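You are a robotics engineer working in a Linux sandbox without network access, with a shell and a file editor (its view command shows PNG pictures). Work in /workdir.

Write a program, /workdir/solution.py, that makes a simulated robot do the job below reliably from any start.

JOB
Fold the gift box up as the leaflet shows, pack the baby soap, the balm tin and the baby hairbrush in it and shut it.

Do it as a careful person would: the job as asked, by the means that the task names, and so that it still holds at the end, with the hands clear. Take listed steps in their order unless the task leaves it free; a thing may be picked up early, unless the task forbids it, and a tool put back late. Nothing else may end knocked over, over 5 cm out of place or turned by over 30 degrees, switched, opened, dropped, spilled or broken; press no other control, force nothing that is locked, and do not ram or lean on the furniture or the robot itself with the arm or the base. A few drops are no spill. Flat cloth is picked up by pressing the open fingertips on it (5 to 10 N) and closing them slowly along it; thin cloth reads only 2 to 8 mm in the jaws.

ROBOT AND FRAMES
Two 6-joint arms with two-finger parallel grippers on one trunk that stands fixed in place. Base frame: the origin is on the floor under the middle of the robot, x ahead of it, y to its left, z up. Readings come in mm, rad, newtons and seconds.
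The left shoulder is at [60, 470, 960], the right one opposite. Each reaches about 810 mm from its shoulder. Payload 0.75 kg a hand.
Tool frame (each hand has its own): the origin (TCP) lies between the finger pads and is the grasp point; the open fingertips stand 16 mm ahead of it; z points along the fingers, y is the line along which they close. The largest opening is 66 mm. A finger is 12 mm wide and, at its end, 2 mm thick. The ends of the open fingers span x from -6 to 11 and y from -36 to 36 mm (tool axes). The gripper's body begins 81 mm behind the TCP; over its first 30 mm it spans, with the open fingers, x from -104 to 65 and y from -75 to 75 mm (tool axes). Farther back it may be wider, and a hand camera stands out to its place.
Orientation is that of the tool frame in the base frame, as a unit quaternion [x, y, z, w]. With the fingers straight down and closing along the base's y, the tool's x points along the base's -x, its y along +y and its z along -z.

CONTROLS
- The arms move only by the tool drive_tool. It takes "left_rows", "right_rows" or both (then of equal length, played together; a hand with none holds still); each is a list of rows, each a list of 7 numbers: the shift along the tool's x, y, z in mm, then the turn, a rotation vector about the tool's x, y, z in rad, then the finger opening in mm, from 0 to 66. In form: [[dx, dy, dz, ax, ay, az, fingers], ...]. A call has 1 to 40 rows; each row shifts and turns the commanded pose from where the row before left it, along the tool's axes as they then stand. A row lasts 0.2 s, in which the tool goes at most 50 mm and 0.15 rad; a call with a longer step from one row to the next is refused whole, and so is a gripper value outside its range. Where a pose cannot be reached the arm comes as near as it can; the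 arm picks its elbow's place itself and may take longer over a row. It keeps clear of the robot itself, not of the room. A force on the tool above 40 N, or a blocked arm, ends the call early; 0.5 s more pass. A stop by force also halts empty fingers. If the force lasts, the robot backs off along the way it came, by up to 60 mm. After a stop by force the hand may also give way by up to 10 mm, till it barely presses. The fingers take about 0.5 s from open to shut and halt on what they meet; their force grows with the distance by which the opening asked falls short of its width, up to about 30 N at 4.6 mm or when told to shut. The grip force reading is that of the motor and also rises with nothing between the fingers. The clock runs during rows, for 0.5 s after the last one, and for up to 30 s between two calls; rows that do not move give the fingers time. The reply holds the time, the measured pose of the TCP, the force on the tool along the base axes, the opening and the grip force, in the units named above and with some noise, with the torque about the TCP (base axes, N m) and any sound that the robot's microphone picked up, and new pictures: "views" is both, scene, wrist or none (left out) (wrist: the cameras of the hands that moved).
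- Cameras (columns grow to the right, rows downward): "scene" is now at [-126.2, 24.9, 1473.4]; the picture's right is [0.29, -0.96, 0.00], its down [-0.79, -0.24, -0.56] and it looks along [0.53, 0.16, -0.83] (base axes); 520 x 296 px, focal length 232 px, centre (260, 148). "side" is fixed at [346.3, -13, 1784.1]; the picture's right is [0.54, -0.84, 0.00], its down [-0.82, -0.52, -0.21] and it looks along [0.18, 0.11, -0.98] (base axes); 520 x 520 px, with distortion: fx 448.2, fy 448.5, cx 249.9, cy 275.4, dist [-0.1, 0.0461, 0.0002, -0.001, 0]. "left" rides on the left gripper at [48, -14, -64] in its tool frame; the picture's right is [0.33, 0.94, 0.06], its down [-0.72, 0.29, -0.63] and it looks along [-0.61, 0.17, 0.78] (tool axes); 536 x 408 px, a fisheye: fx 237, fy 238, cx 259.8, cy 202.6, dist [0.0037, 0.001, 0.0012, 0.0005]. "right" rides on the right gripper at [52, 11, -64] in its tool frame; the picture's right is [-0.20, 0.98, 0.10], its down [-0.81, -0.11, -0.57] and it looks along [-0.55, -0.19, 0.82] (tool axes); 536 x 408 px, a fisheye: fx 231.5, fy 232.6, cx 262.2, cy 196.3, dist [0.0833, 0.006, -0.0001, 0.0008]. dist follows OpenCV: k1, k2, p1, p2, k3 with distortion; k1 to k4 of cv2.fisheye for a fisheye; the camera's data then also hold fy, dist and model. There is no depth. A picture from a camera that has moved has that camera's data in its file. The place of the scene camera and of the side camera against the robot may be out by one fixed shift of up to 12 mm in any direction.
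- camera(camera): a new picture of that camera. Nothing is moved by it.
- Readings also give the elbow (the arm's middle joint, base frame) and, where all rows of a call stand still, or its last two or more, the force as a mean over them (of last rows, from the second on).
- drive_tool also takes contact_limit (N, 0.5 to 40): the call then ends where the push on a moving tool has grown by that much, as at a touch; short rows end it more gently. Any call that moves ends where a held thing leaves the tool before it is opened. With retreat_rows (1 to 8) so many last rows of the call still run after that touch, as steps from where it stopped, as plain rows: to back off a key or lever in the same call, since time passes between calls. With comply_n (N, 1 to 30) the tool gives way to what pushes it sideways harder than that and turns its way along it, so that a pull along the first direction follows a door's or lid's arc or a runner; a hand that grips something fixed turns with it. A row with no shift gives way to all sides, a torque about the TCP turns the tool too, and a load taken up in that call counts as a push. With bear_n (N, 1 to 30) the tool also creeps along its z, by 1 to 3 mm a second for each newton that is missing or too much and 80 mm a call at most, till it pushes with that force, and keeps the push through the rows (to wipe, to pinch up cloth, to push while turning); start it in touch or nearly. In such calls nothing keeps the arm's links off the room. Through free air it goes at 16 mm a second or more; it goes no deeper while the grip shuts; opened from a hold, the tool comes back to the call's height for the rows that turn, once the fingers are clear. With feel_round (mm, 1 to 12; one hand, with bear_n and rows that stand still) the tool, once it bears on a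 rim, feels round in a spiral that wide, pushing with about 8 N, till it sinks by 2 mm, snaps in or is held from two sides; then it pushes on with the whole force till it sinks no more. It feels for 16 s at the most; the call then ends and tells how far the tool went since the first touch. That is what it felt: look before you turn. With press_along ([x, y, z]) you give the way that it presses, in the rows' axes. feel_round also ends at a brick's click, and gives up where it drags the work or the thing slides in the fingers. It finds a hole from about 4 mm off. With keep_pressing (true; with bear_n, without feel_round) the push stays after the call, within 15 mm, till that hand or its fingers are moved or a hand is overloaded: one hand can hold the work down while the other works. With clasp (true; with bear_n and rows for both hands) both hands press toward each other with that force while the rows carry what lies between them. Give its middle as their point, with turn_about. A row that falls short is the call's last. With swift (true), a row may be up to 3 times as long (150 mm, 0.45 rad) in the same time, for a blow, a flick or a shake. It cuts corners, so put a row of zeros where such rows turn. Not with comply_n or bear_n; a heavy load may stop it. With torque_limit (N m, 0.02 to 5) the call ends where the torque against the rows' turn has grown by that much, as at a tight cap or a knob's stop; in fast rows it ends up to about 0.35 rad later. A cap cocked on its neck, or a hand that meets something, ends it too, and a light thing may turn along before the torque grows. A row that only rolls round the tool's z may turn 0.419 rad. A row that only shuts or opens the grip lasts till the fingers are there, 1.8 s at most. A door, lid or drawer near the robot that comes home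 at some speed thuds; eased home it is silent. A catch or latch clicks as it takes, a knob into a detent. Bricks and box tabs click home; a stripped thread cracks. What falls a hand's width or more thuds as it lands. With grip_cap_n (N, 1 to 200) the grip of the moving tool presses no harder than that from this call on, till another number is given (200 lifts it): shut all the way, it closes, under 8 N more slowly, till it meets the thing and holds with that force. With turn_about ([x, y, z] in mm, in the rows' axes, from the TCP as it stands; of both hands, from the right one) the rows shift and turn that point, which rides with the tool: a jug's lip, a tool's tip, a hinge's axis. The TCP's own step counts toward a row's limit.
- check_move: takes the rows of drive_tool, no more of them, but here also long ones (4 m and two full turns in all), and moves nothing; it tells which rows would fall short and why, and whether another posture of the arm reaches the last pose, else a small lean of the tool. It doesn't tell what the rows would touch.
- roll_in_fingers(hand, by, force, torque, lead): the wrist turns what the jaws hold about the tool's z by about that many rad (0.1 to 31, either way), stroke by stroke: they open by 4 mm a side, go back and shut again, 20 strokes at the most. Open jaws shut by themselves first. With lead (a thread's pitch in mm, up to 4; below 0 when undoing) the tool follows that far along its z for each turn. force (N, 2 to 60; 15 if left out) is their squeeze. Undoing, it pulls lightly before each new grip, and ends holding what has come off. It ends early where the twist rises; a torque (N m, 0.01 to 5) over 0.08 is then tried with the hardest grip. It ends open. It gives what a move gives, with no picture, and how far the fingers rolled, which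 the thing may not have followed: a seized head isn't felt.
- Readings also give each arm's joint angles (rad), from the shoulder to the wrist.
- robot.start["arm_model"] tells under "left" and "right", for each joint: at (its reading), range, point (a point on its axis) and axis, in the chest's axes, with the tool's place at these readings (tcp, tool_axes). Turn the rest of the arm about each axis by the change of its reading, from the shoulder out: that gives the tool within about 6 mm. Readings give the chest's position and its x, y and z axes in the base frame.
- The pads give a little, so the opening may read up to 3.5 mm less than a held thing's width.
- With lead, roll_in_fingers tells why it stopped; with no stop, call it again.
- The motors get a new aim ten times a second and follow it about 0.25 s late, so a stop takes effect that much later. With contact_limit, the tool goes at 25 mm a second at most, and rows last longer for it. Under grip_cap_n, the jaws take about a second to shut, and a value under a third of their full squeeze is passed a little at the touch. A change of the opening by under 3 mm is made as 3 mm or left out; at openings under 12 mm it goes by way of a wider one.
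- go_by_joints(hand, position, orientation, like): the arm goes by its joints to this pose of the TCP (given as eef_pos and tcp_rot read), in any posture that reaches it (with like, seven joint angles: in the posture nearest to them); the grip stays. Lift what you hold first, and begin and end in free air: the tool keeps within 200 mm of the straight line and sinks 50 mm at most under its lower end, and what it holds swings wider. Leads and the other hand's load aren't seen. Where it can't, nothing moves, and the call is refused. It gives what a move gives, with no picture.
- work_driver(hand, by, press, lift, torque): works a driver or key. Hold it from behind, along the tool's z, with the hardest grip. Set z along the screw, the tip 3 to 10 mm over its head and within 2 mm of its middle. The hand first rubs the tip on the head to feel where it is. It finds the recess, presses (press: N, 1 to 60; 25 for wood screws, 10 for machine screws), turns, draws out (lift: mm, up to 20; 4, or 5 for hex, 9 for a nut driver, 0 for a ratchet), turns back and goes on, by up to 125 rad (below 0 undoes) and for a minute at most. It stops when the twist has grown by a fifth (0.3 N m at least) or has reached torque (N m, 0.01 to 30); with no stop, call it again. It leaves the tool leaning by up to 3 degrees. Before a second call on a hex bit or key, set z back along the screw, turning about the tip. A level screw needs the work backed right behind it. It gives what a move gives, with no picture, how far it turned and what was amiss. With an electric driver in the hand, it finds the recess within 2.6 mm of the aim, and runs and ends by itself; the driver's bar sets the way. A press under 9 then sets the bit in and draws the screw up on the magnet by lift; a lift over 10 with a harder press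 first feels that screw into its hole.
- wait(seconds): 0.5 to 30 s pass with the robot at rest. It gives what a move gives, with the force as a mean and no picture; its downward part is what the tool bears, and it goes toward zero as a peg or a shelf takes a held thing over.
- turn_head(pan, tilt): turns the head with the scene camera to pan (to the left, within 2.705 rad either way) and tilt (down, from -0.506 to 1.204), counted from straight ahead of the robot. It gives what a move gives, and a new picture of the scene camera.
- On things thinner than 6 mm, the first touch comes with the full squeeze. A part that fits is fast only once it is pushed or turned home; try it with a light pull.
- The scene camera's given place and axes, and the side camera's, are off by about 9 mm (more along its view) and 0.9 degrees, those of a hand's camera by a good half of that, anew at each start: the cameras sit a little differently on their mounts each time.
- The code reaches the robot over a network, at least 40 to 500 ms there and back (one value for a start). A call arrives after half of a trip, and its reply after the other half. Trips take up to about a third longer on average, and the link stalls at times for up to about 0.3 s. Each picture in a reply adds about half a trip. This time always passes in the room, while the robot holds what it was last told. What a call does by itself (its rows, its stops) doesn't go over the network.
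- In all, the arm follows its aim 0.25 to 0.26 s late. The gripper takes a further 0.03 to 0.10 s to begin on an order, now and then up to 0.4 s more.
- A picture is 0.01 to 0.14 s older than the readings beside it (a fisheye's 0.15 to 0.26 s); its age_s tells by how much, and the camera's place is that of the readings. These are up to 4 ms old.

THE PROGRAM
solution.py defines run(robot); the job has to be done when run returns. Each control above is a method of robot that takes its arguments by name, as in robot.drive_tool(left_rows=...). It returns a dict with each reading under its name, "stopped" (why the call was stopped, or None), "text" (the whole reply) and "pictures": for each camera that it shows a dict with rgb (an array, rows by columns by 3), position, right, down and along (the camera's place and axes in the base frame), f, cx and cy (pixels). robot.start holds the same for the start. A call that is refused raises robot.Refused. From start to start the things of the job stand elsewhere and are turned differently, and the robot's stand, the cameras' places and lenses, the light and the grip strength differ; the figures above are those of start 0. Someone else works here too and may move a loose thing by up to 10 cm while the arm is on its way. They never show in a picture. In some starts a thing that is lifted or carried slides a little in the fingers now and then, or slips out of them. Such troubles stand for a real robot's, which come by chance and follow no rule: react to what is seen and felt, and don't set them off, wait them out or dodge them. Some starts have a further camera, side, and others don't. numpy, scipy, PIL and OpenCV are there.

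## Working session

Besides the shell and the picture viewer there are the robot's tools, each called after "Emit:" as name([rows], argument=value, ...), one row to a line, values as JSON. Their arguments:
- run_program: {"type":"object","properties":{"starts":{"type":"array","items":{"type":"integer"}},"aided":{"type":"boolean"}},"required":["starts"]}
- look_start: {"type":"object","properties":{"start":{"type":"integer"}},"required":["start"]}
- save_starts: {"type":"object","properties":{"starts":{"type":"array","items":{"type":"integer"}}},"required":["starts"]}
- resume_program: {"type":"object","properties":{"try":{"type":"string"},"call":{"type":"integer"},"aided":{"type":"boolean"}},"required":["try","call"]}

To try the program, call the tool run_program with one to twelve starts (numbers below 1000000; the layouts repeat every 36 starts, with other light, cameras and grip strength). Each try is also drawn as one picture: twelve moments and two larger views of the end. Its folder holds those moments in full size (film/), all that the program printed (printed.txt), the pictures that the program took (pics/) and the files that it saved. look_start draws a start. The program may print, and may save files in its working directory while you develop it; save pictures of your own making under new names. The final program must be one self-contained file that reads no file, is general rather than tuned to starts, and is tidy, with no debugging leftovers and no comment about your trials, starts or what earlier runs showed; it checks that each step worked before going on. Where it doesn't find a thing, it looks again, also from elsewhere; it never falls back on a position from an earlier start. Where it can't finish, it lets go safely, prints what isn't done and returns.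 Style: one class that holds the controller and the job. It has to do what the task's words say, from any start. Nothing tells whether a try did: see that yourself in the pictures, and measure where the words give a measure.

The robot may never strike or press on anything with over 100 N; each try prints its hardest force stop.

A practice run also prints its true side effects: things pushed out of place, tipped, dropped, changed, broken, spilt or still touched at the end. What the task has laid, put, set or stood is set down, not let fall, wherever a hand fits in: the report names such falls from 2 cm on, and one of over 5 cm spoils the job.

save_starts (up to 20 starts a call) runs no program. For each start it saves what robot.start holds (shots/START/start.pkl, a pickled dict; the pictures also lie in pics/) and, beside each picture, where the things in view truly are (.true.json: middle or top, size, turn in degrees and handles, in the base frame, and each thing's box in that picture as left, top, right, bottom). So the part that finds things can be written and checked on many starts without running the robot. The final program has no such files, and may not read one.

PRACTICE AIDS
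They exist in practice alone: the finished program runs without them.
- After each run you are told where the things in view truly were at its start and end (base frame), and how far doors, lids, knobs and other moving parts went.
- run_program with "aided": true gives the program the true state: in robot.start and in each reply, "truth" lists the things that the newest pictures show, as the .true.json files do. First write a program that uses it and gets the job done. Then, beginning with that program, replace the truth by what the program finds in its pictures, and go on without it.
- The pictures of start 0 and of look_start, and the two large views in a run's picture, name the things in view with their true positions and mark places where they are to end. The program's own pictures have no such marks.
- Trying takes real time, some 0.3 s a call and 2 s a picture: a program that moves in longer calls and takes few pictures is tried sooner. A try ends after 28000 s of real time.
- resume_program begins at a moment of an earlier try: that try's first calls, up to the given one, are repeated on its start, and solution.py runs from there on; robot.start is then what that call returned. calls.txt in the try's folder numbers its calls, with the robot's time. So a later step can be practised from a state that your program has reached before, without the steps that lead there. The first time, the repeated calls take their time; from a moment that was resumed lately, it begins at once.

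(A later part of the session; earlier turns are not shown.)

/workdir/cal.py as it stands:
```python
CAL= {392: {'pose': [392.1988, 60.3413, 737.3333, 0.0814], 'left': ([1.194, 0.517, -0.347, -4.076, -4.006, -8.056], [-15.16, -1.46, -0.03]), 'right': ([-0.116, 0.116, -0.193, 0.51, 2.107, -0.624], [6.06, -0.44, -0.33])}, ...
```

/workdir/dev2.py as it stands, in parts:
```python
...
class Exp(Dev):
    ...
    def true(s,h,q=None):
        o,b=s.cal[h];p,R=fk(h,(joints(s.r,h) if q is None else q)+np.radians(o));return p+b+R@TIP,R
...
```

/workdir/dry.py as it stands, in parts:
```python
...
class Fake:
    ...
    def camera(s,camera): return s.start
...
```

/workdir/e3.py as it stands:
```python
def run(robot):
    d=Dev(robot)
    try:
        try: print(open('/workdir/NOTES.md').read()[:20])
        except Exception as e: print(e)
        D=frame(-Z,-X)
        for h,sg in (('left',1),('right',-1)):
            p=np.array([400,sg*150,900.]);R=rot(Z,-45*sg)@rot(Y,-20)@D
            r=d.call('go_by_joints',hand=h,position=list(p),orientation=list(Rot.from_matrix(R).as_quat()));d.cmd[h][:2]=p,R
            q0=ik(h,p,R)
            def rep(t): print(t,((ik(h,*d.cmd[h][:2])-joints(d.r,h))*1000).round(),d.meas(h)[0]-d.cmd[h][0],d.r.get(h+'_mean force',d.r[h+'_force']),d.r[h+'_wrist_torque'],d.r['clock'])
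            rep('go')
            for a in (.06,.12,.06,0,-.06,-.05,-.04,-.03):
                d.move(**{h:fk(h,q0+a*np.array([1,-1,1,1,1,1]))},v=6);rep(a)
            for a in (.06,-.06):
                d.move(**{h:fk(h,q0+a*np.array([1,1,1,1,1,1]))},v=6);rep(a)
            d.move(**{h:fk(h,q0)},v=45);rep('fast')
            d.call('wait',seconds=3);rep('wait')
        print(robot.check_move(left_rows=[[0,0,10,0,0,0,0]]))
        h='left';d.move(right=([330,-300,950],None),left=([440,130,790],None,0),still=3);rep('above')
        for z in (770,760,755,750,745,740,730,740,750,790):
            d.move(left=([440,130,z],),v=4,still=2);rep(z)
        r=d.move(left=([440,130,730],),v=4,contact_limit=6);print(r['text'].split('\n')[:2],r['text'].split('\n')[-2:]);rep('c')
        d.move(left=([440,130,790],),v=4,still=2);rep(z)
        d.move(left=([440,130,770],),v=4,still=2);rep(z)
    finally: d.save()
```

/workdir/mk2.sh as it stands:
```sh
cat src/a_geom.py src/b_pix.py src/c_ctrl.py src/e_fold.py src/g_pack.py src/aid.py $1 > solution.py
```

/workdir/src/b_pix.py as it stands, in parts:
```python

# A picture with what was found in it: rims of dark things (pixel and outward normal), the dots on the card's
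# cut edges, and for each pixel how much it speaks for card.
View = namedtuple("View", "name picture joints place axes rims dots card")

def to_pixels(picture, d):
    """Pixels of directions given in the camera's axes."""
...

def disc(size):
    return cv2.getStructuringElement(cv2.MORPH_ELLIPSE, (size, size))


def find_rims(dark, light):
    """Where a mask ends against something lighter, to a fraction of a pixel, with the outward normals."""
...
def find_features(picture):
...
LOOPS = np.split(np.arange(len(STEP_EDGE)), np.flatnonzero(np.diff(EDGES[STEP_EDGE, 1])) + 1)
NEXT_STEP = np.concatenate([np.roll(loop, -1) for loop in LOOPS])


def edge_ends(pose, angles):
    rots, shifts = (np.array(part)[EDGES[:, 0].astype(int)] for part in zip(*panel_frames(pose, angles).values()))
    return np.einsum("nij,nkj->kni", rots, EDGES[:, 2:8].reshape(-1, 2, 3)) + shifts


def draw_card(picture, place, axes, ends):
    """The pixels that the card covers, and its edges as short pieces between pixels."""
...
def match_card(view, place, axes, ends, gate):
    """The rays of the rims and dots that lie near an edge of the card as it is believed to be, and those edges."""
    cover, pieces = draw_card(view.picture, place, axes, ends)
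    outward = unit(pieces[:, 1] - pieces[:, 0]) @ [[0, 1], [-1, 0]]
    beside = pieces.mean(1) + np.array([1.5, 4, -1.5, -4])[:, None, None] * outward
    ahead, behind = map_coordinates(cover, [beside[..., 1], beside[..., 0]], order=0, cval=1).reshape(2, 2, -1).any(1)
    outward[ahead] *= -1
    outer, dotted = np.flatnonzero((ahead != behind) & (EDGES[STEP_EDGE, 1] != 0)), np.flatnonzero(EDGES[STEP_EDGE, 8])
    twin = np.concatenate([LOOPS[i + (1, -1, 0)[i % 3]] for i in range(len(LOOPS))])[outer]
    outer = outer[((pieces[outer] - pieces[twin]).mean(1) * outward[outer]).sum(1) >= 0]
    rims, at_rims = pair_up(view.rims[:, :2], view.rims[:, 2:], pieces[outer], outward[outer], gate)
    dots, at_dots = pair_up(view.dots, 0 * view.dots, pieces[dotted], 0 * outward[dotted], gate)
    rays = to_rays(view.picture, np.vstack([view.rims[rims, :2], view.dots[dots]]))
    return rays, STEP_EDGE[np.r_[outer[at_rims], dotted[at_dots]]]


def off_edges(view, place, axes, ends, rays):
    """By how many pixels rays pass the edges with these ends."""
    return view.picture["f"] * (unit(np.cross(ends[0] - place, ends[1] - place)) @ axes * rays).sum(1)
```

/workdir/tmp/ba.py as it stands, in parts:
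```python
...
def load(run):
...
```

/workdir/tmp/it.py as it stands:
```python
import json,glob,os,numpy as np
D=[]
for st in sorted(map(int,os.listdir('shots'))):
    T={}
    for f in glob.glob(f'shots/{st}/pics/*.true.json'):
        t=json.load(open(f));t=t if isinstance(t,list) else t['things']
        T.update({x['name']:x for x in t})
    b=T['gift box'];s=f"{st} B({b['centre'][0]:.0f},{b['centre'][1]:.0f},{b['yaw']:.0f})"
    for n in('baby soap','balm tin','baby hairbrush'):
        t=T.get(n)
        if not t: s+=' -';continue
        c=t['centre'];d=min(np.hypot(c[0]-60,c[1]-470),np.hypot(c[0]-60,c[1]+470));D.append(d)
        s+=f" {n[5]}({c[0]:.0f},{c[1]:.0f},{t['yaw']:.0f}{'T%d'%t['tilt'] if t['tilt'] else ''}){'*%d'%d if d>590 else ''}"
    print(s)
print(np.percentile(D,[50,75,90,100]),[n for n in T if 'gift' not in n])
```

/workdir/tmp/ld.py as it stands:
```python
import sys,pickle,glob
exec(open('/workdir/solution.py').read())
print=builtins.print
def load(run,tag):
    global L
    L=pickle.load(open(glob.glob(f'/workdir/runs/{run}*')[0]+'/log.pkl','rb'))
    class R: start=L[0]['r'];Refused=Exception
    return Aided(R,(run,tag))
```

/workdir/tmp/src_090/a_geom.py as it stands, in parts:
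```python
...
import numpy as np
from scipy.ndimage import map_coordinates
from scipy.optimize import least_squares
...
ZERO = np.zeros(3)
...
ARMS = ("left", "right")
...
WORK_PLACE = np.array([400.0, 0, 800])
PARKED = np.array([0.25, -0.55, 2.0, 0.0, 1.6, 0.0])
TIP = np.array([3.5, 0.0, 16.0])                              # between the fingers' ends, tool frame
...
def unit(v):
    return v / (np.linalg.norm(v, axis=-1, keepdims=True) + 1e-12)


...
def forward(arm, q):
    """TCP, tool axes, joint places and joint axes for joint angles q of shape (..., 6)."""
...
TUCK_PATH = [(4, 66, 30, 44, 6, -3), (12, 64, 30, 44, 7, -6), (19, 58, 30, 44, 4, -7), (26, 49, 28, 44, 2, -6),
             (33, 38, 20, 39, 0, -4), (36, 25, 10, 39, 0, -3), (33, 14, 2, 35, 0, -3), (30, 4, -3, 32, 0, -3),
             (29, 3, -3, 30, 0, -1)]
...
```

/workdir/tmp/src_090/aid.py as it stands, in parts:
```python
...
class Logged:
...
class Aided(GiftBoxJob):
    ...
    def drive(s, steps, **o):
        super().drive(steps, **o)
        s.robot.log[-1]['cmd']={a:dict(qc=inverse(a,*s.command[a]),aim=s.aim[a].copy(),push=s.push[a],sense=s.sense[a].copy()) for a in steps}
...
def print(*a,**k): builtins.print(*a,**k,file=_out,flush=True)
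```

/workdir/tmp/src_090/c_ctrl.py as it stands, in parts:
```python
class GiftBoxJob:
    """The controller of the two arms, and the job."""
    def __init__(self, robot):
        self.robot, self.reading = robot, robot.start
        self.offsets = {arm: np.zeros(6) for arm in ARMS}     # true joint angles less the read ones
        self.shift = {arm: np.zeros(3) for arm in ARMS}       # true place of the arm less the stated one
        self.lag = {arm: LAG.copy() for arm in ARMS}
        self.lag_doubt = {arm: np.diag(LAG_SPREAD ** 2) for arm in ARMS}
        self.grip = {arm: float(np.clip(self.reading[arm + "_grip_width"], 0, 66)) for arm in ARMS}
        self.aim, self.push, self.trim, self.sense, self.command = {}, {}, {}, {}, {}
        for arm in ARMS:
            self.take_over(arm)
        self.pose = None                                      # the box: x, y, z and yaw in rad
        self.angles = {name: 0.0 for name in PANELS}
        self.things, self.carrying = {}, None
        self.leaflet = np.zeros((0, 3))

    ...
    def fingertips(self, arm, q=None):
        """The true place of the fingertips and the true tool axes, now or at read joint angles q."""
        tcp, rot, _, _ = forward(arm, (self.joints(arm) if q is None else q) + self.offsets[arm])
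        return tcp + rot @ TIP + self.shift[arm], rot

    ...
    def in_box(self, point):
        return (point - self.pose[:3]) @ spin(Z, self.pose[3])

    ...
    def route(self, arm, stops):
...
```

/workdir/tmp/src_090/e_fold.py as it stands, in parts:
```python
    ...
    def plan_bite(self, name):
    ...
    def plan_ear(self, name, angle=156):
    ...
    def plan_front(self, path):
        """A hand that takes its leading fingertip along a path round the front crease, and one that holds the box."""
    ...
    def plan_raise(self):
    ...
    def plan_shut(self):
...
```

View /workdir/tmp/a.png

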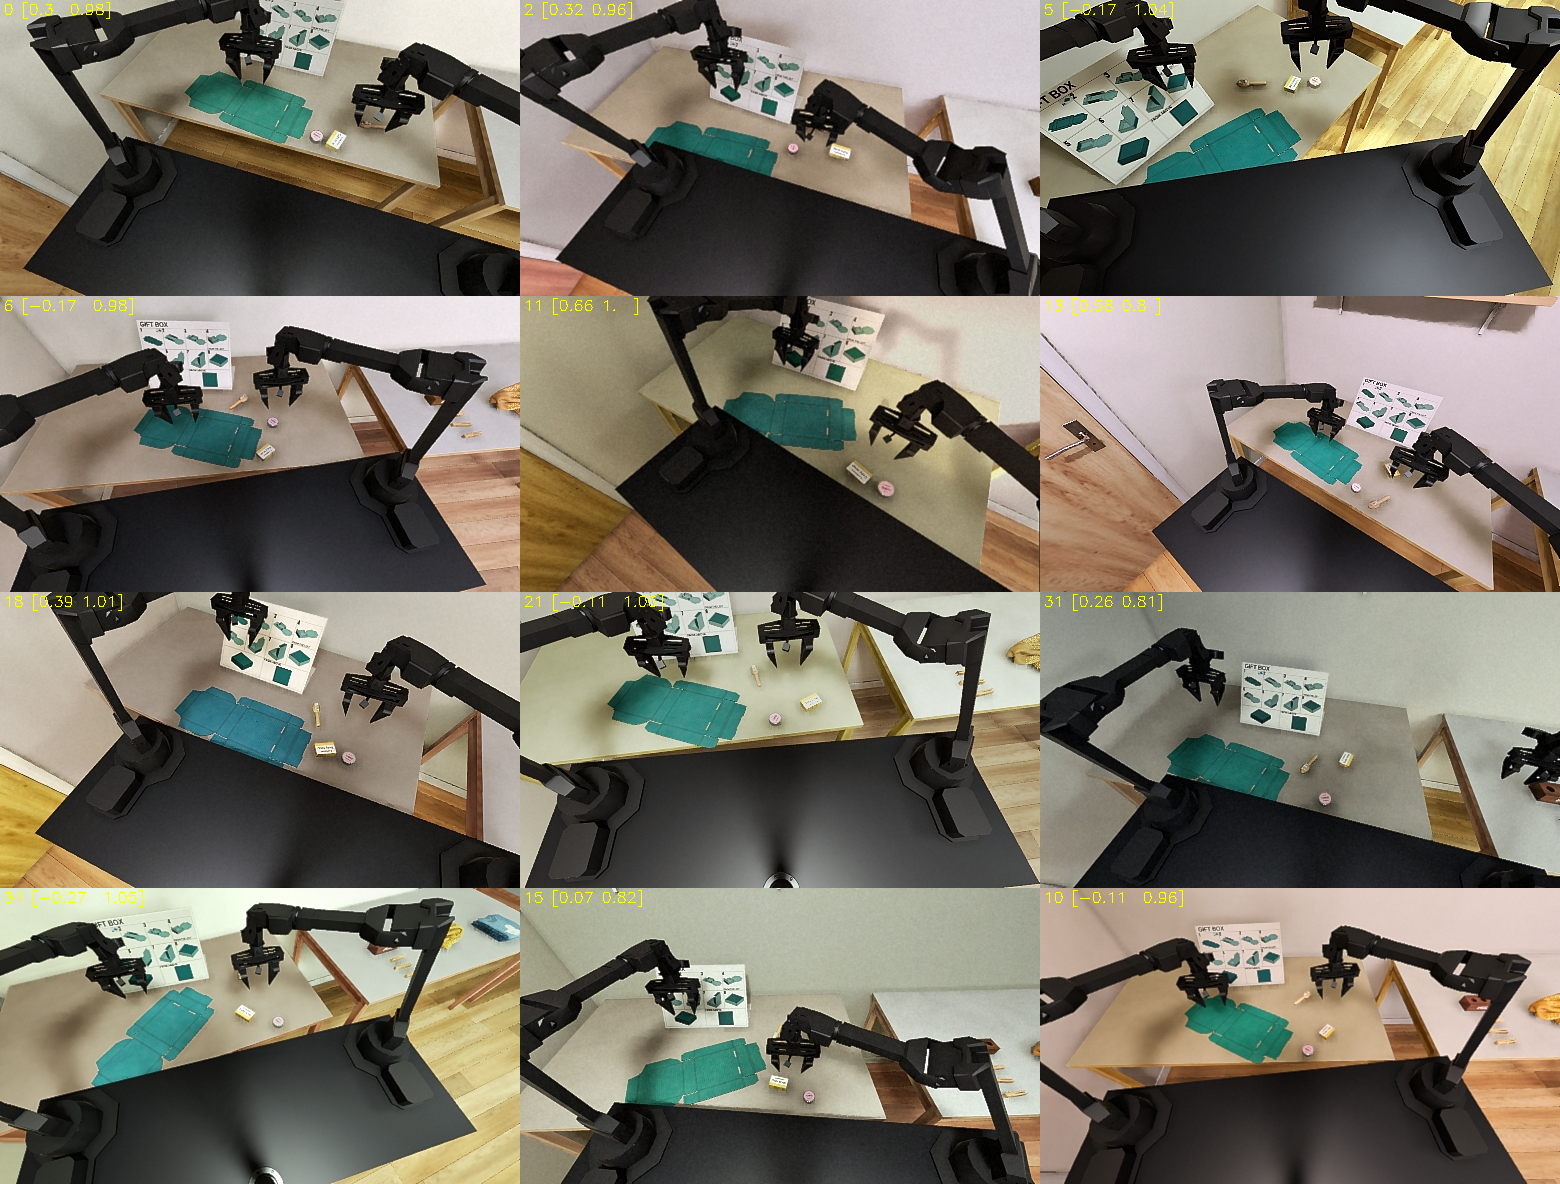

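```bash
cd /workdir && export OMP_NUM_THREADS=1 && cat tmp/ba.py | head -60; cat > tmp/s2.py <<'E'
import pickle,cv2,numpy as np,sys
L=pickle.load(open('/workdir/runs/006_start26/log.pkl','rb'))
print(len(L),[ (e['tag'],list(e['r'].get('pictures',{})),'left_joint angles' in e['r']) for e in L][:12], list(L[3]))
I=[e['r']['pictures'][c]['rgb'][:,:,::-1] for e in L for c in e['r'].get('pictures',{}) if c=='left']
I=[cv2.resize(i,(268,204),interpolation=cv2.INTER_AREA) for i in I][:24];I+=[I[0]*0]*(24-len(I))
cv2.imwrite('/workdir/tmp/a.png',np.vstack([np.hstack(I[i:i+6]) for i in range(0,len(I),6)]))
E
python3 tmp/s2.py
```

```text
import sys,pickle
for f in('dev','kin','vis'): exec(open(f+'.py').read())
def truepose(L):
    T={}
    for e in L:
        for t in e['r'].get('truth') or []: T[t['name']]=t
    M={'':(0,0),' left side':(-111,0),' right side':(111,0),' front wall':(0,-116.3),' inner wall':(0,-171.7),' wall top':(0,-144.2),' back wall':(0,116.1),' lid':(0,227.2),' lid flap':(0,333.5),' left lid wing':(-101,230.4),' right lid wing':(101,230.4),' left front ear':(-111,-117.7),' right front ear':(111,-117.7),' left back ear':(-111,115.6),' right back ear':(111,115.6)}
    K=[k for k in M if 'gift box'+k in T];a=np.array([M[k] for k in K]);b=np.array([T['gift box'+k]['centre'][:2] for k in K])
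    x=least_squares(lambda x:(a@rz(x[2])[:2,:2].T+x[:2]-b).ravel(),[0,0,0]).x
    return np.array([x[0],x[1],(T['gift box']['centre'][2]+sum(T['gift box']['foot_top_z']))/3,x[2]])
def load(run):
    L=pickle.load(open(f'runs/{run}/log.pkl','rb'));V={h:[] for h in H}
    for e in L:
        for h in H:
            if h in e['r'].get('pictures',{}):
                c=prepare(e['r']['pictures'][h]);r=e['last'];c['q']=joints(r,h)
                c['tp']=np.array(r[h+'_eef_pos']);c['tR']=Rot.from_quat(r[h+'_tcp_rot']).as_matrix();c['g']=r[h+'_grip_width']
                c['qc']=ik(h,e['cmd'][h][0],e['cmd'][h][1],c['q'])
                V[h].append(c)
    for h in H:
        mR=Rot.from_matrix([c['tR'].T@c['R'] for c in V[h]]).mean().as_matrix();mp=np.mean([c['tR'].T@(c['p']-c['tp']) for c in V[h]],0)
        for c in V[h]:
            c['mR'],c['mp']=mR,mp;c['q']=ik(h,c['tp'],c['R']@mR.T,c['q'])
    return L,V
if __name__=='__main__':
  out={}
  for run in sys.argv[1:]:
    L,V=load(run);pose=truepose(L);A,B=edge_ends(pose,{})
    for h in H:
        def cam(c,x):
            p,R=fk(h,c['q']+np.radians(x[:6]));return p+R@(c['mp']+x[6:9]),R@expm(np.radians(x[9:12]))@c['mR']
        x=np.zeros(12);sig=np.r_[[3]*6,[3]*3,[.4]*3]
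        for gate in (80,60,40,25,15,10,6):
            M=[match(c,*cam(c,x),A,B,gate) for c in V[h]]
            r=least_squares(lambda x:np.concatenate([edge_residual(c,*cam(c,x),A,B,m) for c,m in zip(V[h],M)]+[x/sig]),x,loss='cauchy',f_scale=gate/6);x=r.x
        print(run,h,x,len(r.fun),np.median(abs(r.fun)).round(2))
        for c in V[h]:
            p,R=cam(c,x);y=np.zeros(6)
            for gate in (12,8,5):
                m=match(c,p+y[:3],expm(np.radians(y[3:]))@R,A,B,gate)
                r=least_squares(lambda y:np.r_[edge_residual(c,p+y[:3],expm(np.radians(y[3:]))@R,A,B,m),y[:3]/10,y[3:]/3],y,loss='cauchy',f_scale=.7);y=r.x
            c['fp'],c['fR'],c['m'],c['J']=p+y[:3],expm(np.radians(y[3:]))@R,m,r.jac;c['y']=y;c['res']=np.median(abs(r.fun))
        print('   free',np.std([c['y'] for c in V[h]],0),np.mean([c['res'] for c in V[h]]).round(2))
    out[run]=(pose,V)
  pickle.dump(out,open('tmp/ba.pkl','wb'))
56 [('start', ['scene', 'right', 'left', 'side'], True), ('drive_tool', [], True), ('camera', ['scene'], False), ('camera', ['side'], False), ('turn_head', ['scene'], True), ('turn_head', ['scene'], True), ('turn_head', ['scene'], True), ('turn_head', ['scene'], True), ('drive_tool', [], True), ('drive_tool', ['left'], True), ('drive_tool', ['left'], True), ('drive_tool', ['left'], True)] ['tag', 'r', 'last', 'cmd']
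```

View /workdir/tmp/a.png

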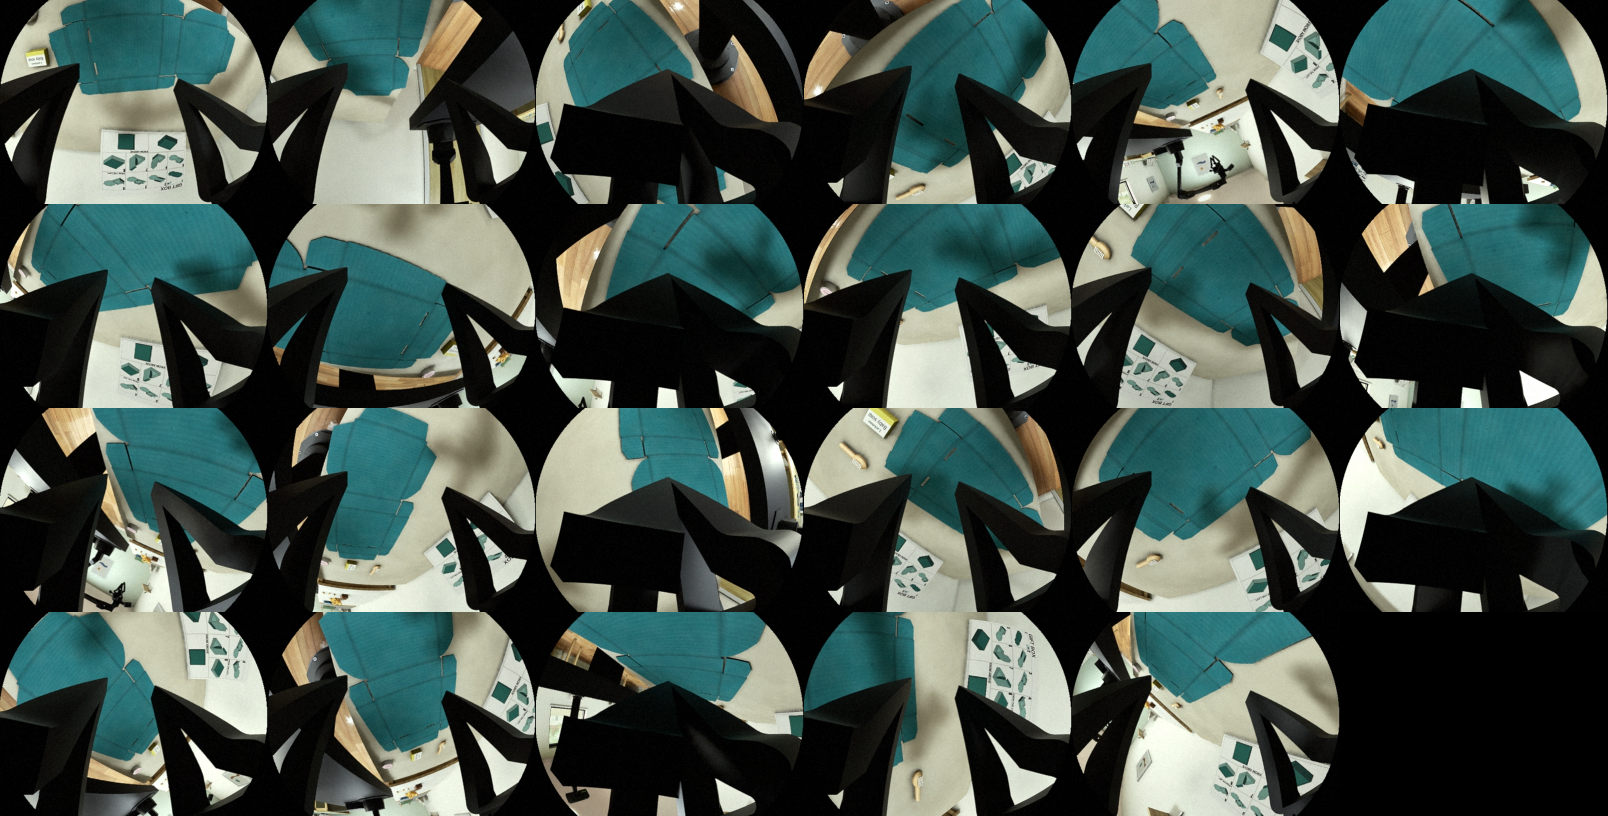

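```bash
cd /workdir && export OMP_NUM_THREADS=1 && python3 - <<'E'
s=open('src/b_pix.py').read()
s=s.replace('''# A picture with what was found in it: rims of dark things (pixel and outward normal), the dots on the card's
# cut edges, and for each pixel how much it speaks for card.
View = namedtuple("View", "name picture joints place axes rims dots card")''','''# A picture with its own small error of pose and what was found in it: rims of dark things (pixel and outward
# normal), the dots on the card's cut edges, and for each pixel how much it speaks for card.
View = namedtuple("View", "name picture joints nudge rims dots card")''')
s=s.replace('''def disc(size):''','''def camera_axes(picture):
    return Rotation.from_matrix(np.c_[picture["right"], picture["down"], picture["along"]]).as_matrix()


def sample(image, pixels, outside=0):
    return map_coordinates(image, [pixels[..., 1], pixels[..., 0]], order=0, cval=outside)


def disc(size):''')
s=s.replace('''map_coordinates(cover, [beside[..., 1], beside[..., 0]], order=0, cval=1)''','''sample(cover, beside, 1)''')
s=s.replace('''NEXT_STEP = np.concatenate([np.roll(loop, -1) for loop in LOOPS])
''','''NEXT_STEP = np.concatenate([np.roll(loop, -1) for loop in LOOPS])
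TWIN_STEP = np.concatenate([LOOPS[i + (1, -1, 0)[i % 3]] for i in range(len(LOOPS))])      # on the other face
''')
s=s.replace('''    twin = np.concatenate([LOOPS[i + (1, -1, 0)[i % 3]] for i in range(len(LOOPS))])[outer]
''','').replace('pieces[twin]','pieces[TWIN_STEP[outer]]')
s+='''

def finger_outline(picture, place, axes):
    """Points along the outline of the open fingers' ends, in the tool frame, and their outward normals in a picture."""
    points, normals = [], []
    for side in (1, -1):
        corners = np.array([(x + slope * back, side * (33 + y + flare * back), 16 - back) for (x, slope), (y, flare), back
                            in product(((-1.3, -0.349), (8.4, 0.209)), ((0, 0.08), (1.56, 0.416)), (0, 35))])
        seen = (corners - place) @ axes
        hull = corners[cv2.convexHull(np.float32(seen[:, :2] / seen[:, 2:]), returnPoints=False).ravel()]
        for a, b in zip(hull, np.roll(hull, -1, 0)):
            if max(a[2], b[2]) > 0:
                line = np.linspace(a, b, int(np.linalg.norm(b - a)) + 2)
                points.append((line[1:] + line[:-1]) / 2)
                normals.append(unit(np.diff(to_pixels(picture, (line - place) @ axes), axis=0)) @ [[0, -1], [1, 0]])
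    return np.vstack(points), np.vstack(normals)
'''
open('src/b_pix.py','w').write(s)
s=open('src/a_geom.py').read()
s=s.replace("from scipy.ndimage","from scipy.linalg import block_diag\nfrom scipy.ndimage")
open('src/a_geom.py','w').write(s)
s=open('src/c_ctrl.py').read()
s=s.replace('''        self.pose = None  ''','''        self.bracket, self.blind = {}, {}
        self.mount = {name: np.zeros(6) for name in (*ARMS, "scene")}     # how each camera is off its stated pose
        self.pose = None  ''')
open('src/c_ctrl.py','w').write(s)
E
cat > src/d_see.py <<'E'

    # ---- Fitting the box and the arms to pictures

    def snap(self, name):
        self.reading = self.robot.wait(seconds=0.5)
        return self.view_of(name, self.robot.camera(camera=name)["pictures"][name])

    def view_of(self, name, picture):
        joints = self.joints(name) if name in ARMS else None
        if name not in self.bracket:
            tcp, rot = forward(name, joints)[:2] if name in ARMS else (WORK_PLACE - TIP, np.eye(3))
            axes = camera_axes(picture)
            self.bracket[name] = (tcp + rot @ TIP - picture["position"]) @ axes, rot.T @ axes
        return self.without_hand(View(name, picture, joints, np.zeros(6), *find_features(picture)))

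    def without_hand(self, view):
        if view.name not in self.blind:
            return view
        rims, dots = (found[sample(self.blind[view.name], found) == 0] for found in (view.rims, view.dots))
        return view._replace(rims=rims, dots=dots)

    def eye(self, view):
        """The true place and axes of the camera that took a view."""
        pivot, rot = self.fingertips(view.name, view.joints) if view.name in ARMS else (WORK_PLACE, np.eye(3))
        (ahead, turned), error = self.bracket[view.name], self.mount[view.name] + view.nudge
        axes = rot @ turned @ Rotation.from_rotvec(error[3:]).as_matrix()
        return pivot - axes @ (ahead + error[:3]), axes

    def pixels(self, view, points):
        place, axes = self.eye(view)
        return to_pixels(view.picture, (points - place) @ axes)

    def find_fingers(self, arm, views):
        """What is dark in all of a hand's views is the hand, and tells where the camera sits against the fingers."""
        light = np.percentile([view.picture["rgb"].max(2) for view in views], 80, axis=0)
        light = cv2.GaussianBlur(light, (0, 0), 0.7)
        dark = cv2.morphologyEx(np.uint8(light < 62), cv2.MORPH_OPEN, disc(3))
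        rims, picture, (ahead, axes) = find_rims(dark, light), views[0].picture, self.bracket[arm]
        self.blind[arm] = cv2.dilate(cv2.morphologyEx(dark, cv2.MORPH_CLOSE, disc(31)), disc(13))
        for gate in (50, 35, 20, 10, 6, 4, 4):
            points, normals = finger_outline(picture, TIP - axes @ (ahead + self.mount[arm][:3]), axes)

            def seen(shift):
                return to_pixels(picture, (points - TIP) @ axes + ahead + shift)

            tree = cKDTree(rims * [1, 1, 2 * gate, 2 * gate])
            gap, near = tree.query(np.c_[seen(self.mount[arm][:3]), 2 * gate * normals])
            self.mount[arm][:3] = least_squares(
                lambda shift: np.r_[((seen(shift) - rims[near, :2]) * normals).sum(1)[gap < gate], shift / 10],
                self.mount[arm][:3], loss="cauchy", f_scale=gate / 5).x
        return (gap < gate).mean()

    def match(self, views, gate):
        ends = edge_ends(self.pose, self.angles)
        return [match_card(view, *self.eye(view), ends, gate) for view in views]

    def misses(self, views, matches):
        ends = edge_ends(self.pose, self.angles)
        return np.concatenate([off_edges(view, *self.eye(view), ends[:, edges], rays)
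                               for view, (rays, edges) in zip(views, matches)])

    def support(self, views, gate=3.0):
        """How many rims and dots the card explains as it is believed to be."""
        return np.exp(-2 * (self.misses(views, self.match(views, gate)) / gate) ** 2).sum()

    def fit(self, views, unknowns, gates):
        """Gauss-Newton steps with narrowing gates. An unknown is its holder and key, its expected value and its spread."""
        count = len(unknowns)
        unknowns = unknowns + [(view.nudge, k, 0, NUDGE[k]) for view in views for k in range(6)]
        for gate in gates:
            matches = self.match(views, gate)
            misses, slopes = self.misses(views, matches), []
            for together in [[unknown] for unknown in unknowns[:count]] + [unknowns[count + k::6] for k in range(6)]:
                for holder, key, _, spread in together:
                    holder[key] += spread / 1000
                slopes.append(1000 * (self.misses(views, matches) - misses))
                for holder, key, _, spread in together:
                    holder[key] -= spread / 1000
            slopes, cuts = np.array(slopes).T, np.cumsum([len(rays) for rays, _ in matches])[:-1]
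            slopes = np.hstack([slopes[:, :count], block_diag(*np.split(slopes[:, count:], cuts))])
            weighted = slopes.T / ((gate / 3) ** 2 + misses ** 2)
            strain = np.array([(holder[key] - expected) / spread for holder, key, expected, spread in unknowns])
            doubt = np.linalg.inv(weighted @ slopes + np.eye(len(unknowns)))
            for (holder, key, _, spread), step in zip(unknowns, doubt @ (weighted @ misses + strain)):
                holder[key] -= spread * step
        return np.sqrt(np.diag(doubt))[:count] * [unknown[3] for unknown in unknowns[:count]]

    def pose_unknowns(self, spread, height=0.01):
        return [(self.pose, k, self.pose[k], s) for k, s in enumerate((spread, spread, height, spread / 200))]

    def arm_unknowns(self):
        unknowns = [(self.mount["scene"], k, 0, s) for k, s in enumerate((15, 15, 15, 0.015, 0.015, 0.015))]
        for arm in ARMS:
            unknowns += [(self.offsets[arm], k, 0, np.radians(s)) for k, s in enumerate((1, 0.6, 0.6, 3, 3, 4))]
            unknowns += [(self.shift[arm], k, 0, s) for k, s in enumerate((12, 4, 3))]
            unknowns += [(self.mount[arm], k, 0, 0.008) for k in (3, 4, 5)]
        return unknowns

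    def from_above(self, view, image, height):
        """An image of a view as it lies on a level plane, one pixel to a cell of the map."""
        pixels = np.float32(self.pixels(view, MAP + height * Z))
        return cv2.remap(image, pixels[..., 0], pixels[..., 1], cv2.INTER_LINEAR)

    def find_box(self, view):
        """Search the table for the box's outline as the head sees it."""
        card, found = self.from_above(view, view.card, self.pose[2]), []
        middle, (place, axes) = np.r_[MAP[len(MAP) // 2, MAP.shape[1] // 2, :2], self.pose[2]], self.eye(view)
        for yaw in np.radians(np.arange(-80, 81, 5)):
            cover, _ = draw_card(view.picture, place, axes, edge_ends([*middle, yaw], self.angles))
            shape = self.from_above(view, np.float32(cover), self.pose[2])
            _, score, _, at = cv2.minMaxLoc(cv2.filter2D(card, -1, shape, borderType=cv2.BORDER_CONSTANT))
            found.append((score / shape.sum(), *MAP[at[::-1]][:2], yaw))
        score, *self.pose[[0, 1, 3]] = max(found)
        self.fit([view], self.pose_unknowns(30), (8, 5, 3, 2, 2))
        return score
E
cat >> src/b_pix.py <<'E'


NUDGE = (0.5, 0.5, 0.5, 0.002, 0.002, 0.002)
CELL = 4.0
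MAP = np.stack(np.meshgrid(np.arange(0, 961, CELL), np.arange(-760, 1001, CELL), 0, indexing="ij"), -1)[:, :, 0]
E
echo 'cat src/a_geom.py src/b_pix.py src/c_ctrl.py src/d_see.py src/e_fold.py src/g_pack.py src/aid.py $1 > solution.py' > mk2.sh; sh mk2.sh x0.py
cat > tmp/c1.py <<'E'
exec(open('/workdir/tmp/ld.py').read())
for st,key in((26,392),(32,457),(6,440)):
    L=pickle.load(open(f'/workdir/runs/006_start{st}/log.pkl','rb'))
    class R: start=L[0]['r'];Refused=Exception
    j=GiftBoxJob(R);t=time.time()
    sc=j.view_of('scene',L[2]['r']['pictures']['scene']);j.pose=np.array([0,0,740.,0]);s=j.find_box(sc)
    T=np.array(CAL[key]['pose']);print(st,'score %.2f'%s,(j.pose-T)*[1,1,1,57.3],'%.1fs'%(time.time()-t))
    V=[sc]
    for a in ARMS:
        v=[]
        for e in L:
            if a in e['r'].get('pictures',{}) and e['r'][a+'_grip_width']>65:
                j.reading=e['r'];v.append(j.view_of(a,e['r']['pictures'][a]))
        for sub in (v[:4],v[-4:],v):
            j.mount[a][:]=0;print('  ',a,len(sub),'%.2f'%j.find_fingers(a,sub),j.mount[a][:3],-j.bracket[a][1]@j.mount[a][:3])
        V+=[j.without_hand(x) for x in v]
    d=j.fit(V,j.pose_unknowns(30,30)+j.arm_unknowns(),(70,60,45,30,20,12,8,5,3,3))
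    print('  ',(j.pose-T)*[1,1,1,57.3],d[:4],'%.1fs'%(time.time()-t),np.median(abs(j.misses(V,j.match(V,3)))),j.mount['scene']*np.r_[1,1,1,57,57,57])
    for a in ARMS:
        print('  ',np.degrees(j.offsets[a]),j.shift[a],np.degrees(j.mount[a][3:]),CAL[key][a])
        k=GiftBoxJob(R);k.pose=T;k.offsets[a]=np.radians(CAL[key][a][0]);k.shift[a]=np.array(CAL[key][a][1])
        D=[j.in_box(j.fingertips(a,v.joints)[0])-k.in_box(k.fingertips(a,v.joints)[0]) for v in V if v.name==a];print('     new-old',np.mean(D,0),np.std(D,0),'nudge',np.std([v.nudge for v in V if v.name==a],0)*np.r_[1,1,1,57,57,57])
E
python3 tmp/c1.py
```

```text
26 score 0.80 [ 0.67 -1.98  2.67 -0.29] 0.6s
   left 4 1.00 [  0.41  -2.5  -16.85] [-12.09   3.38  11.53]
   left 4 1.00 [  0.4   -2.5  -16.85] [-12.08   3.39  11.52]
   left 9 1.00 [  0.41  -2.49 -16.87] [-12.09   3.38  11.55]
   right 4 1.00 [1.98 1.16 5.5 ] [ 4.26 -1.31 -3.95]
   right 4 1.00 [1.98 1.14 5.52] [ 4.25 -1.32 -3.98]
   right 9 0.99 [1.98 1.16 5.5 ] [ 4.25 -1.32 -3.95]
   [ 4.6   0.51 -2.01 -0.1 ] [7.21 3.9  2.19 0.01] 2.5s 0.10639502744175915 [ 1.4   2.2   3.3   0.09 -0.3  -0.12]
   [ 1.32  0.54 -0.05 -4.16 -4.28 -7.94] [-9.72 -0.55  0.7 ] [-0.12 -0.4  -0.1 ] ([1.194, 0.517, -0.347, -4.076, -4.006, -8.056], [-15.16, -1.46, -0.03])
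     new-old [-0.28  0.09  1.02] [0.35 0.17 0.14] nudge [0.39 0.36 0.21 0.04 0.06 0.03]
   [-0.22  0.18 -0.17  0.56  1.98 -0.74] [ 9.44  0.41 -0.81] [ 0.43 -0.13 -0.05] ([-0.116, 0.116, -0.193, 0.51, 2.107, -0.624], [6.06, -0.44, -0.33])
     new-old [-0.17 -0.13  0.81] [0.14 0.2  0.18] nudge [0.3  0.19 0.23 0.02 0.06 0.08]
32 score 0.81 [  0.19 -10.93   0.33  -0.06] 0.5s
   left 4 1.00 [-1.7   4.49 -7.06] [-0.21  1.05  8.47]
   left 4 1.00 [-1.72  4.54 -7.16] [-0.23  1.07  8.58]
   left 9 1.00 [-1.71  4.51 -7.1 ] [-0.22  1.06  8.52]
   right 4 1.00 [-0.6  -8.88  0.06] [-7.1  -1.64 -5.12]
   right 4 1.00 [-0.61 -8.88  0.05] [-7.1  -1.62 -5.11]
   right 9 1.00 [-0.61 -8.88  0.06] [-7.1  -1.63 -5.12]
   [-3.66  1.12 -1.09 -0.04] [7.24 4.22 2.26 0.01] 2.4s 0.09553454315450378 [ 5.37 -4.76 15.45  0.36 -0.51  0.14]
   [ 0.36  0.35 -0.31 -1.73  1.06 -1.26] [-2.22  1.31 -0.6 ] [-0.23 -0.12  0.01] ([0.337, 0.262, -0.215, -1.657, 0.982, -1.315], [1.41, 0.04, 0.35])
     new-old [ 0.1  -0.01 -0.05] [0.07 0.18 0.11] nudge [0.37 0.52 0.53 0.08 0.04 0.08]
   [-0.83 -0.    0.14  3.35  3.57 -0.66] [ 9.86 -2.07  0.21] [-0.05 -0.16 -0.11] ([-0.739, 0.263, -0.19, 3.353, 3.686, -0.512], [13.19, -4.06, 0.85])
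     new-old [ 0.59 -0.46  1.2 ] [0.28 0.11 0.23] nudge [0.3  0.53 0.42 0.1  0.07 0.07]
6 score 0.76 [ 0.03 15.94 -5.67  0.55] 0.5s
   left 4 1.00 [ 2.6   2.84 -3.44] [-0.41 -2.46  4.52]
   left 4 1.00 [ 2.59  2.88 -3.46] [-0.38 -2.46  4.56]
   left 9 0.99 [ 2.6   2.85 -3.46] [-0.41 -2.46  4.55]
   right 4 1.00 [4.45 1.34 1.45] [ 3.32 -3.53 -0.51]
   right 4 1.00 [4.47 1.33 1.37] [ 3.27 -3.56 -0.44]
   right 9 1.00 [4.45 1.33 1.38] [ 3.27 -3.55 -0.45]
   [ 1.48  2.62 -0.84  0.28] [7.24 4.16 2.23 0.01] 2.4s 0.09737869909179757 [-14.     6.13  13.91   0.5    0.61   0.07]
   [-0.12  0.07  0.12 -0.67 -1.44 -3.67] [-3.74  1.49  0.23] [-0.98  0.08  0.05] ([0.271, 0.205, 0.075, -0.806, -1.428, -3.548], [-2.67, 1.11, 1.57])
     new-old [-0.35 -0.22  0.29] [0.18 0.13 0.14] nudge [0.15 0.23 0.24 0.04 0.03 0.05]
   [ 0.28 -0.21 -0.24  0.52  1.    1.74] [ 6.72 -0.32 -0.87] [0.01 0.34 0.18] ([-0.024, -0.276, -0.191, 0.523, 1.002, 1.645], [2.59, -0.12, -1.93])
     new-old [ 0.22 -0.68  1.59] [0.04 0.05 0.06] nudge [0.31 0.38 0.36 0.06 0.07 0.06]
```

```bash
cd /workdir && export OMP_NUM_THREADS=1 && cat > tmp/fm.py <<'E'
exec(open('/workdir/tmp/ld.py').read())
class R: start=pickle.load(open('/workdir/shots/0/start.pkl','rb'));Refused=Exception
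def steps(j):
    A=j.angles;A.update({n:0. for n in A})
    for n in('left side','right side'):
        yield n[0]+'S',lambda:j.plan_bite(n)[1][0]
        A[n]=88
    for n in('left front ear','right front ear','left back ear','right back ear'):
        yield ''.join(w[0] for w in n.split()),lambda:j.plan_ear(n)[0]
        A[n]=90
    yield 'in',lambda:j.plan_bite('inner wall')[1][0]
    A['inner wall']=12
    path=[(-108,0,28,0,0,0)]+[(-92*np.cos(a)-2,92*np.sin(a)-8,28,0,2,0) for a in np.radians(np.arange(8,108,12))]
    yield 'raise',lambda:j.plan_front(path)[0]
    A['front wall']=50
    arc=np.radians(np.linspace(58,86,4));path=[(-66,56,30,44,0,0)]+[(-66*np.cos(a),66*np.sin(a),30,44,2,0) for a in arc]+TUCK_PATH
    yield 'roll',lambda:j.plan_front(path)[0]
    A.update({'front wall':90,'wall top':90,'inner wall':90})
    for n,a in(('left wing',96),('right wing',96),('flap',48)):
        yield n[0]+'W',lambda:j.plan_bite(n)[1][0]
        A[n]=a
    yield 'lid',lambda:j.plan_raise()[0]
    A['back wall']=25
    yield 'shut',lambda:j.plan_shut()[0]
def costs(j):
    o={}
    for n,f in steps(j):
        try:o[n]=f()
        except Setback:o[n]=np.inf
    return o
if __name__=='__main__':
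    j=GiftBoxJob(R);out={}
    for yaw in eval(sys.argv[1]):
        print('yaw',yaw)
        for x in (320,350,380,410,440,470):
            s=''
            for y in (-80,-40,0,40,80,120):
                j.pose=np.array([x,y,740,np.radians(yaw)]);o=out[x,y,yaw]=costs(j)
                bad=[n for n in o if o[n]==np.inf];w=max(o,key=o.get)
                s+='%-22s'%((','.join(bad)[:20]) if bad else '[%.0f %s%.0f]'%(sum(o.values()),w,o[w]))
            print(x,s,flush=True)
E
(time python3 tmp/fm.py "(-30,-15)" > tmp/o1.txt) 2>&1 | grep real & (time python3 tmp/fm.py "(0,15,30)" > tmp/o2.txt) 2>&1 | grep real; wait; cat tmp/o1.txt tmp/o2.txt
```

```text
real	1m4.693s
real	1m38.574s
yaw -30
320 lfe,in,rW             lfe,in                lfe,in                lfe,in                lfe,in                lfe,lbe,in            
350 lfe,rW                lfe,rW                lfe                   lfe                   lfe                   lfe                   
380 rfe,rbe,lW,rW         rW                    rW                    in,rW                 [55 lfe18]            lfe,roll              
410 rfe,rbe,lW,rW         rfe,rbe,lW,rW         lW,rW                 in,rW                 in,rW                 lbe,rbe,roll          
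440 rfe,rbe,lW,rW         rfe,rbe,lW,rW         rfe,rbe,lW,rW         in,lW,rW              in,roll,rW            lbe,rbe,roll,rW       
470 rfe,rbe,lW,rW         rfe,rbe,lW,rW         rfe,rbe,in,lW,rW      rfe,rbe,in,lW,rW      lbe,rbe,in,roll,lW,r  rS,lbe,rbe,roll,rW    
yaw -15
320 lS,lfe                lS,lfe                lS,lfe                lS,lfe                lS,lfe,in             lS,lfe                
350 lS,lfe                lS,lfe                lS,lfe                lS,lfe                lS,lfe,in             lS,lfe                
380 [34 lfe9]             [34 lfe9]             [34 lfe10]            [35 lfe9]             in                    [60 roll18]           
410 [58 rfe16]            [39 lbe8]             [32 lbe7]             in                    in                    rbe,in,roll           
440 rfe,rbe,rW            rW                    [39 rbe10]            in                    rbe,in                rbe,in,roll,lid       
470 rfe,rbe,lW,rW         rfe,rbe,rW            rS,in,rW              rS,in,rW              rS,rbe,in,rW          rS,lbe,rbe,in,roll,l  
yaw 0
320 lS,lfe,lbe,lW         lS,lfe,lbe,lW         lS,lfe,lbe,lW         lS,lfe,lbe,lW         lS,lfe,lbe,in,lW      lS,lfe,lbe,lW         
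350 lS,lW                 lS,lW                 lS,lW                 lS,lW                 lS,lW                 lS,rbe,in,lW          
380 lS                    lS                    lS                    lS                    lS,rbe,in             lS,rbe,in             
410 [31 lbe7]             [27 lbe7]             rS                    [37 rbe11]            in                    rbe,in,roll           
440 rS                    rS                    rS                    rS,in                 rS,rbe,in             rbe,in,roll           
470 rS,rfe                rS                    rS                    rS,rbe,in             rS,rbe,in             rS,rfe,rbe,in,roll    
yaw 15
320 lS,lbe,lW             lS,lbe,lW             lS,lbe,lW             lS,lbe,lW             lS,lbe,lW,fW          lS,lbe,in,lW,fW       
350 lS,lbe,lW             lS,lbe,lW             lS,lbe,lW             lS,lbe,lW             lS,lbe,lW             lS,lbe,rbe,in,lW      
380 lW                    lW                    lW                    lW                    rbe,in,lW             rbe,in,lW             
410 lW                    lW                    lW                    lW                    rbe,in,lW             rfe,rbe,in,lW         
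440 [38 roll7]            [35 roll7]            [47 rbe12]            rbe                   rfe,rbe,in            rfe,rbe,in            
470 rS                    rS                    rS,rbe                rfe,rbe,in            rfe,rbe,in            rfe,rbe,in,roll       
yaw 30
320 lbe,lW,rW,fW,shut     lbe,lW,rW,fW,shut     lbe,lW,rW,fW,shut     lbe,lW,rW,fW,shut     lbe,lW,rW,fW,shut     lS,lbe,rbe,in,lW,rW,  
350 lbe,lW,fW,shut        lbe,lW,fW,shut        lbe,lW,fW,shut        lbe,lW,fW,shut        lbe,rbe,lW,fW,shut    rfe,lbe,rbe,in,lW,fW  
380 lW,shut               lW,shut               lW,shut               rbe,lW,shut           rfe,rbe,lW,shut       rfe,lbe,rbe,in,lW,sh  
410 lW                    lW                    lW                    rfe,rbe,in,lW         rfe,rbe,in,lW         rfe,rbe,in,lW         
440 lW                    lW                    rfe,rbe,in,lW         rfe,rbe,in,lW         rfe,rbe,in,lW         rfe,rbe,in,lW         
470 lid                   rfe,rbe               rfe,rbe,in            rfe,rbe,in            rfe,rbe,in            rfe,rbe,in            
```

```bash
cd /workdir && export OMP_NUM_THREADS=1 && python3 tmp/it.py | head -36; cat > tmp/s3.py <<'E'
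exec(open('/workdir/tmp/ld.py').read())
import os,json
Q=[];P=[];F=[]
for st in sorted(map(int,os.listdir('shots'))):
    d=pickle.load(open(f'shots/{st}/start.pkl','rb'));F.append(d['pictures']['scene']['f'])
    for a in ARMS: Q.append(np.delete(d[a+'_joint angles'],2));P.append(d[a+'_eef_pos'])
print(np.percentile(Q,[0,5,50,95,100],axis=0),np.percentile(P,[0,5,50,95,100],axis=0),np.percentile(F,[0,50,100]),forward('left',PARKED)[0])
t=json.load(open('shots/0/pics/000_scene.true.json'));t=t if isinstance(t,list) else t['things'];print([x for x in t if 'gift' not in x['name']])
E
python3 tmp/s3.py
```

```text
0 B(522,224,-8) s(442,-89,162) t(439,-16,-110)*591 h(566,-224,98)
1 B(514,229,2) s(423,-15,-74) t(344,0,-46) h(570,-155,33)*599
2 B(236,357,3) s(406,-70,87) t(359,114,8) h(505,53,-86)*609
3 B(487,36,-6) s(311,-304,-60) t(305,-159,-95) h(569,-261,-168)
4 B(519,183,-4) s(393,-56,-100) t(338,-164,52) h(471,-284,104)
5 B(298,101,25) s(567,-121,147)*615 t(562,-212,-131) h(603,46,82)*688
6 B(440,76,-24) s(308,-125,122) t(457,-188,37) h(615,-53,-53)*694
7 B(481,206,8) s(249,-45,-8) t(381,-65,137) h(481,-169,-27)
8 B(402,373,13) s(348,19,-55) t(355,-60,56) h(481,46,37)*597
9 B(385,133,-22) s(330,-313,-120) t(385,-248,-62) h(587,-222,140)
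10 B(457,162,-33) s(398,-198,-48) t(308,-98,-126) h(631,-112,-50)*673
11 B(388,321,29) s(290,43,77) t(286,-54,-76) h(575,79,2)*646
12 B(367,269,-25) s(301,-88,90) t(364,-12,66) h(396,-142,-32)
13 B(489,308,-8) s(583,-31,43)*682 t(387,80,80) h(382,-33,150)
14 B(420,139,40) s(541,-210,-11) t(422,-203,104) h(303,-136,-102)
15 B(402,341,25) s(338,72,-100) t(286,-47,97) h(621,100,166)*672
16 B(470,182,15) s(467,-102,67) t(348,-249,111) h(614,-257,-152)*593
17 B(429,244,-11) s(459,-35,61)*590 t(479,-201,120) h(317,-52,-146)
18 B(343,221,-4) s(353,-39,117) t(348,-127,73) h(506,29,21)*627
19 B(447,256,-15) s(444,-86,-55) t(393,-22,-114) h(530,-111,96)*591
20 B(346,266,-41) s(343,31,-66) t(413,-68,23) h(505,32,105)*624
21 B(413,292,-22) s(402,-174,115) t(335,-27,148) h(570,36,11)*669
22 B(451,173,10) s(402,-113,-65) t(417,-255,-143) h(557,-218,143)
23 B(427,271,7) s(330,-30,-103) t(508,-14,-30)*639 h(525,-208,-112)
24 B(363,221,3) s(478,-105,-79) t(322,-75,-63) h(533,-14,152)*657
25 B(366,357,0) s(355,-81,140) t(480,111,-96) h(551,-108,-180)*610
26 B(392,60,5) s(384,-190,-95) t(253,-188,-15) h(520,-233,85)
27 B(401,158,-6) s(316,-126,115) t(496,-125,2) h(629,84,81)*687
28 B(417,281,47) s(401,-74,96) t(297,-58,-43) h(528,-59,-63)*622
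29 B(457,220,11) s(372,-91,156) t(296,106,111) h(511,-57,-113)*611
30 B(448,255,-22) s(525,25,66)*643 t(411,-12,136) h(434,-156,-25)
31 B(309,390,-9) s(488,-38,-14)*608 t(275,20,113) h(427,117,158)
32 B(457,95,14) s(346,-157,79) t(319,-75,162) h(639,-236,158)*624
33 B(430,196,6) s(342,-104,160) t(263,-75,-80) h(497,-104,-169)
34 B(445,242,45) s(394,-80,-141) t(311,-207,-152) h(668,-119,167)*702
35 B(371,126,4) s(466,-284,80) t(319,-122,-130) h(633,-150,-95)*656
[[-0.25 -0.24  0.54 -0.    1.17 -0.25]
 [ 0.29 -0.04  0.82 -0.    1.36  0.29]
 [ 0.89  0.25  1.4   0.    1.54  0.89]
 [ 1.12  0.71  1.78  0.    1.76  1.11]
 [ 1.14  0.76  2.02  0.    1.95  1.14]] [[ 263.1  -559.3   926.6 ]
 [ 284.81 -199.41  953.01]
 [ 343.9    29.65 1007.6 ]
 [ 422.17  358.74 1071.06]
 [ 443.6   462.4  1077.8 ]] [176.7  213.35 242.6 ] [ 263.51  418.03 1084.13]
[{'name': 'baby soap', 'centre': [442.0, -89.0, 751.0], 'size': [75.0, 48.0, 24.0], 'yaw': 162.0, 'tilt': 0, 'foot_top_z': [739.0, 763.0], 'box': [325, 130, 346, 152]}, {'name': 'balm tin', 'centre': [439.0, -16.0, 750.0], 'size': [52.0, 52.0, 23.0], 'yaw': -110.0, 'tilt': 0, 'foot_top_z': [739.0, 762.0], 'box': [309, 130, 324, 144]}, {'name': 'baby hairbrush', 'centre': [566.0, -224.0, 749.0], 'size': [122.0, 34.0, 20.0], 'yaw': 98.0, 'tilt': 0, 'foot_top_z': [739.0, 759.0], 'box': [359, 120, 387, 130]}]
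```

```bash
cd /workdir && cat > x.py <<'E'
def run(robot):
    r=Logged(robot);j=GiftBoxJob(r)
    j.drive({a:[(q,66,ZERO,np.zeros(6)) for q in j.route(a,[PARKED])] for a in ARMS})
    r.turn_head(pan=0.12,tilt=0.88)
    for c in('scene','left','right'): j.snap(c)
    pickle.dump(r.log,open('log.pkl','wb'))
E
sh mk2.sh x.py
```

```text
(no output)
```

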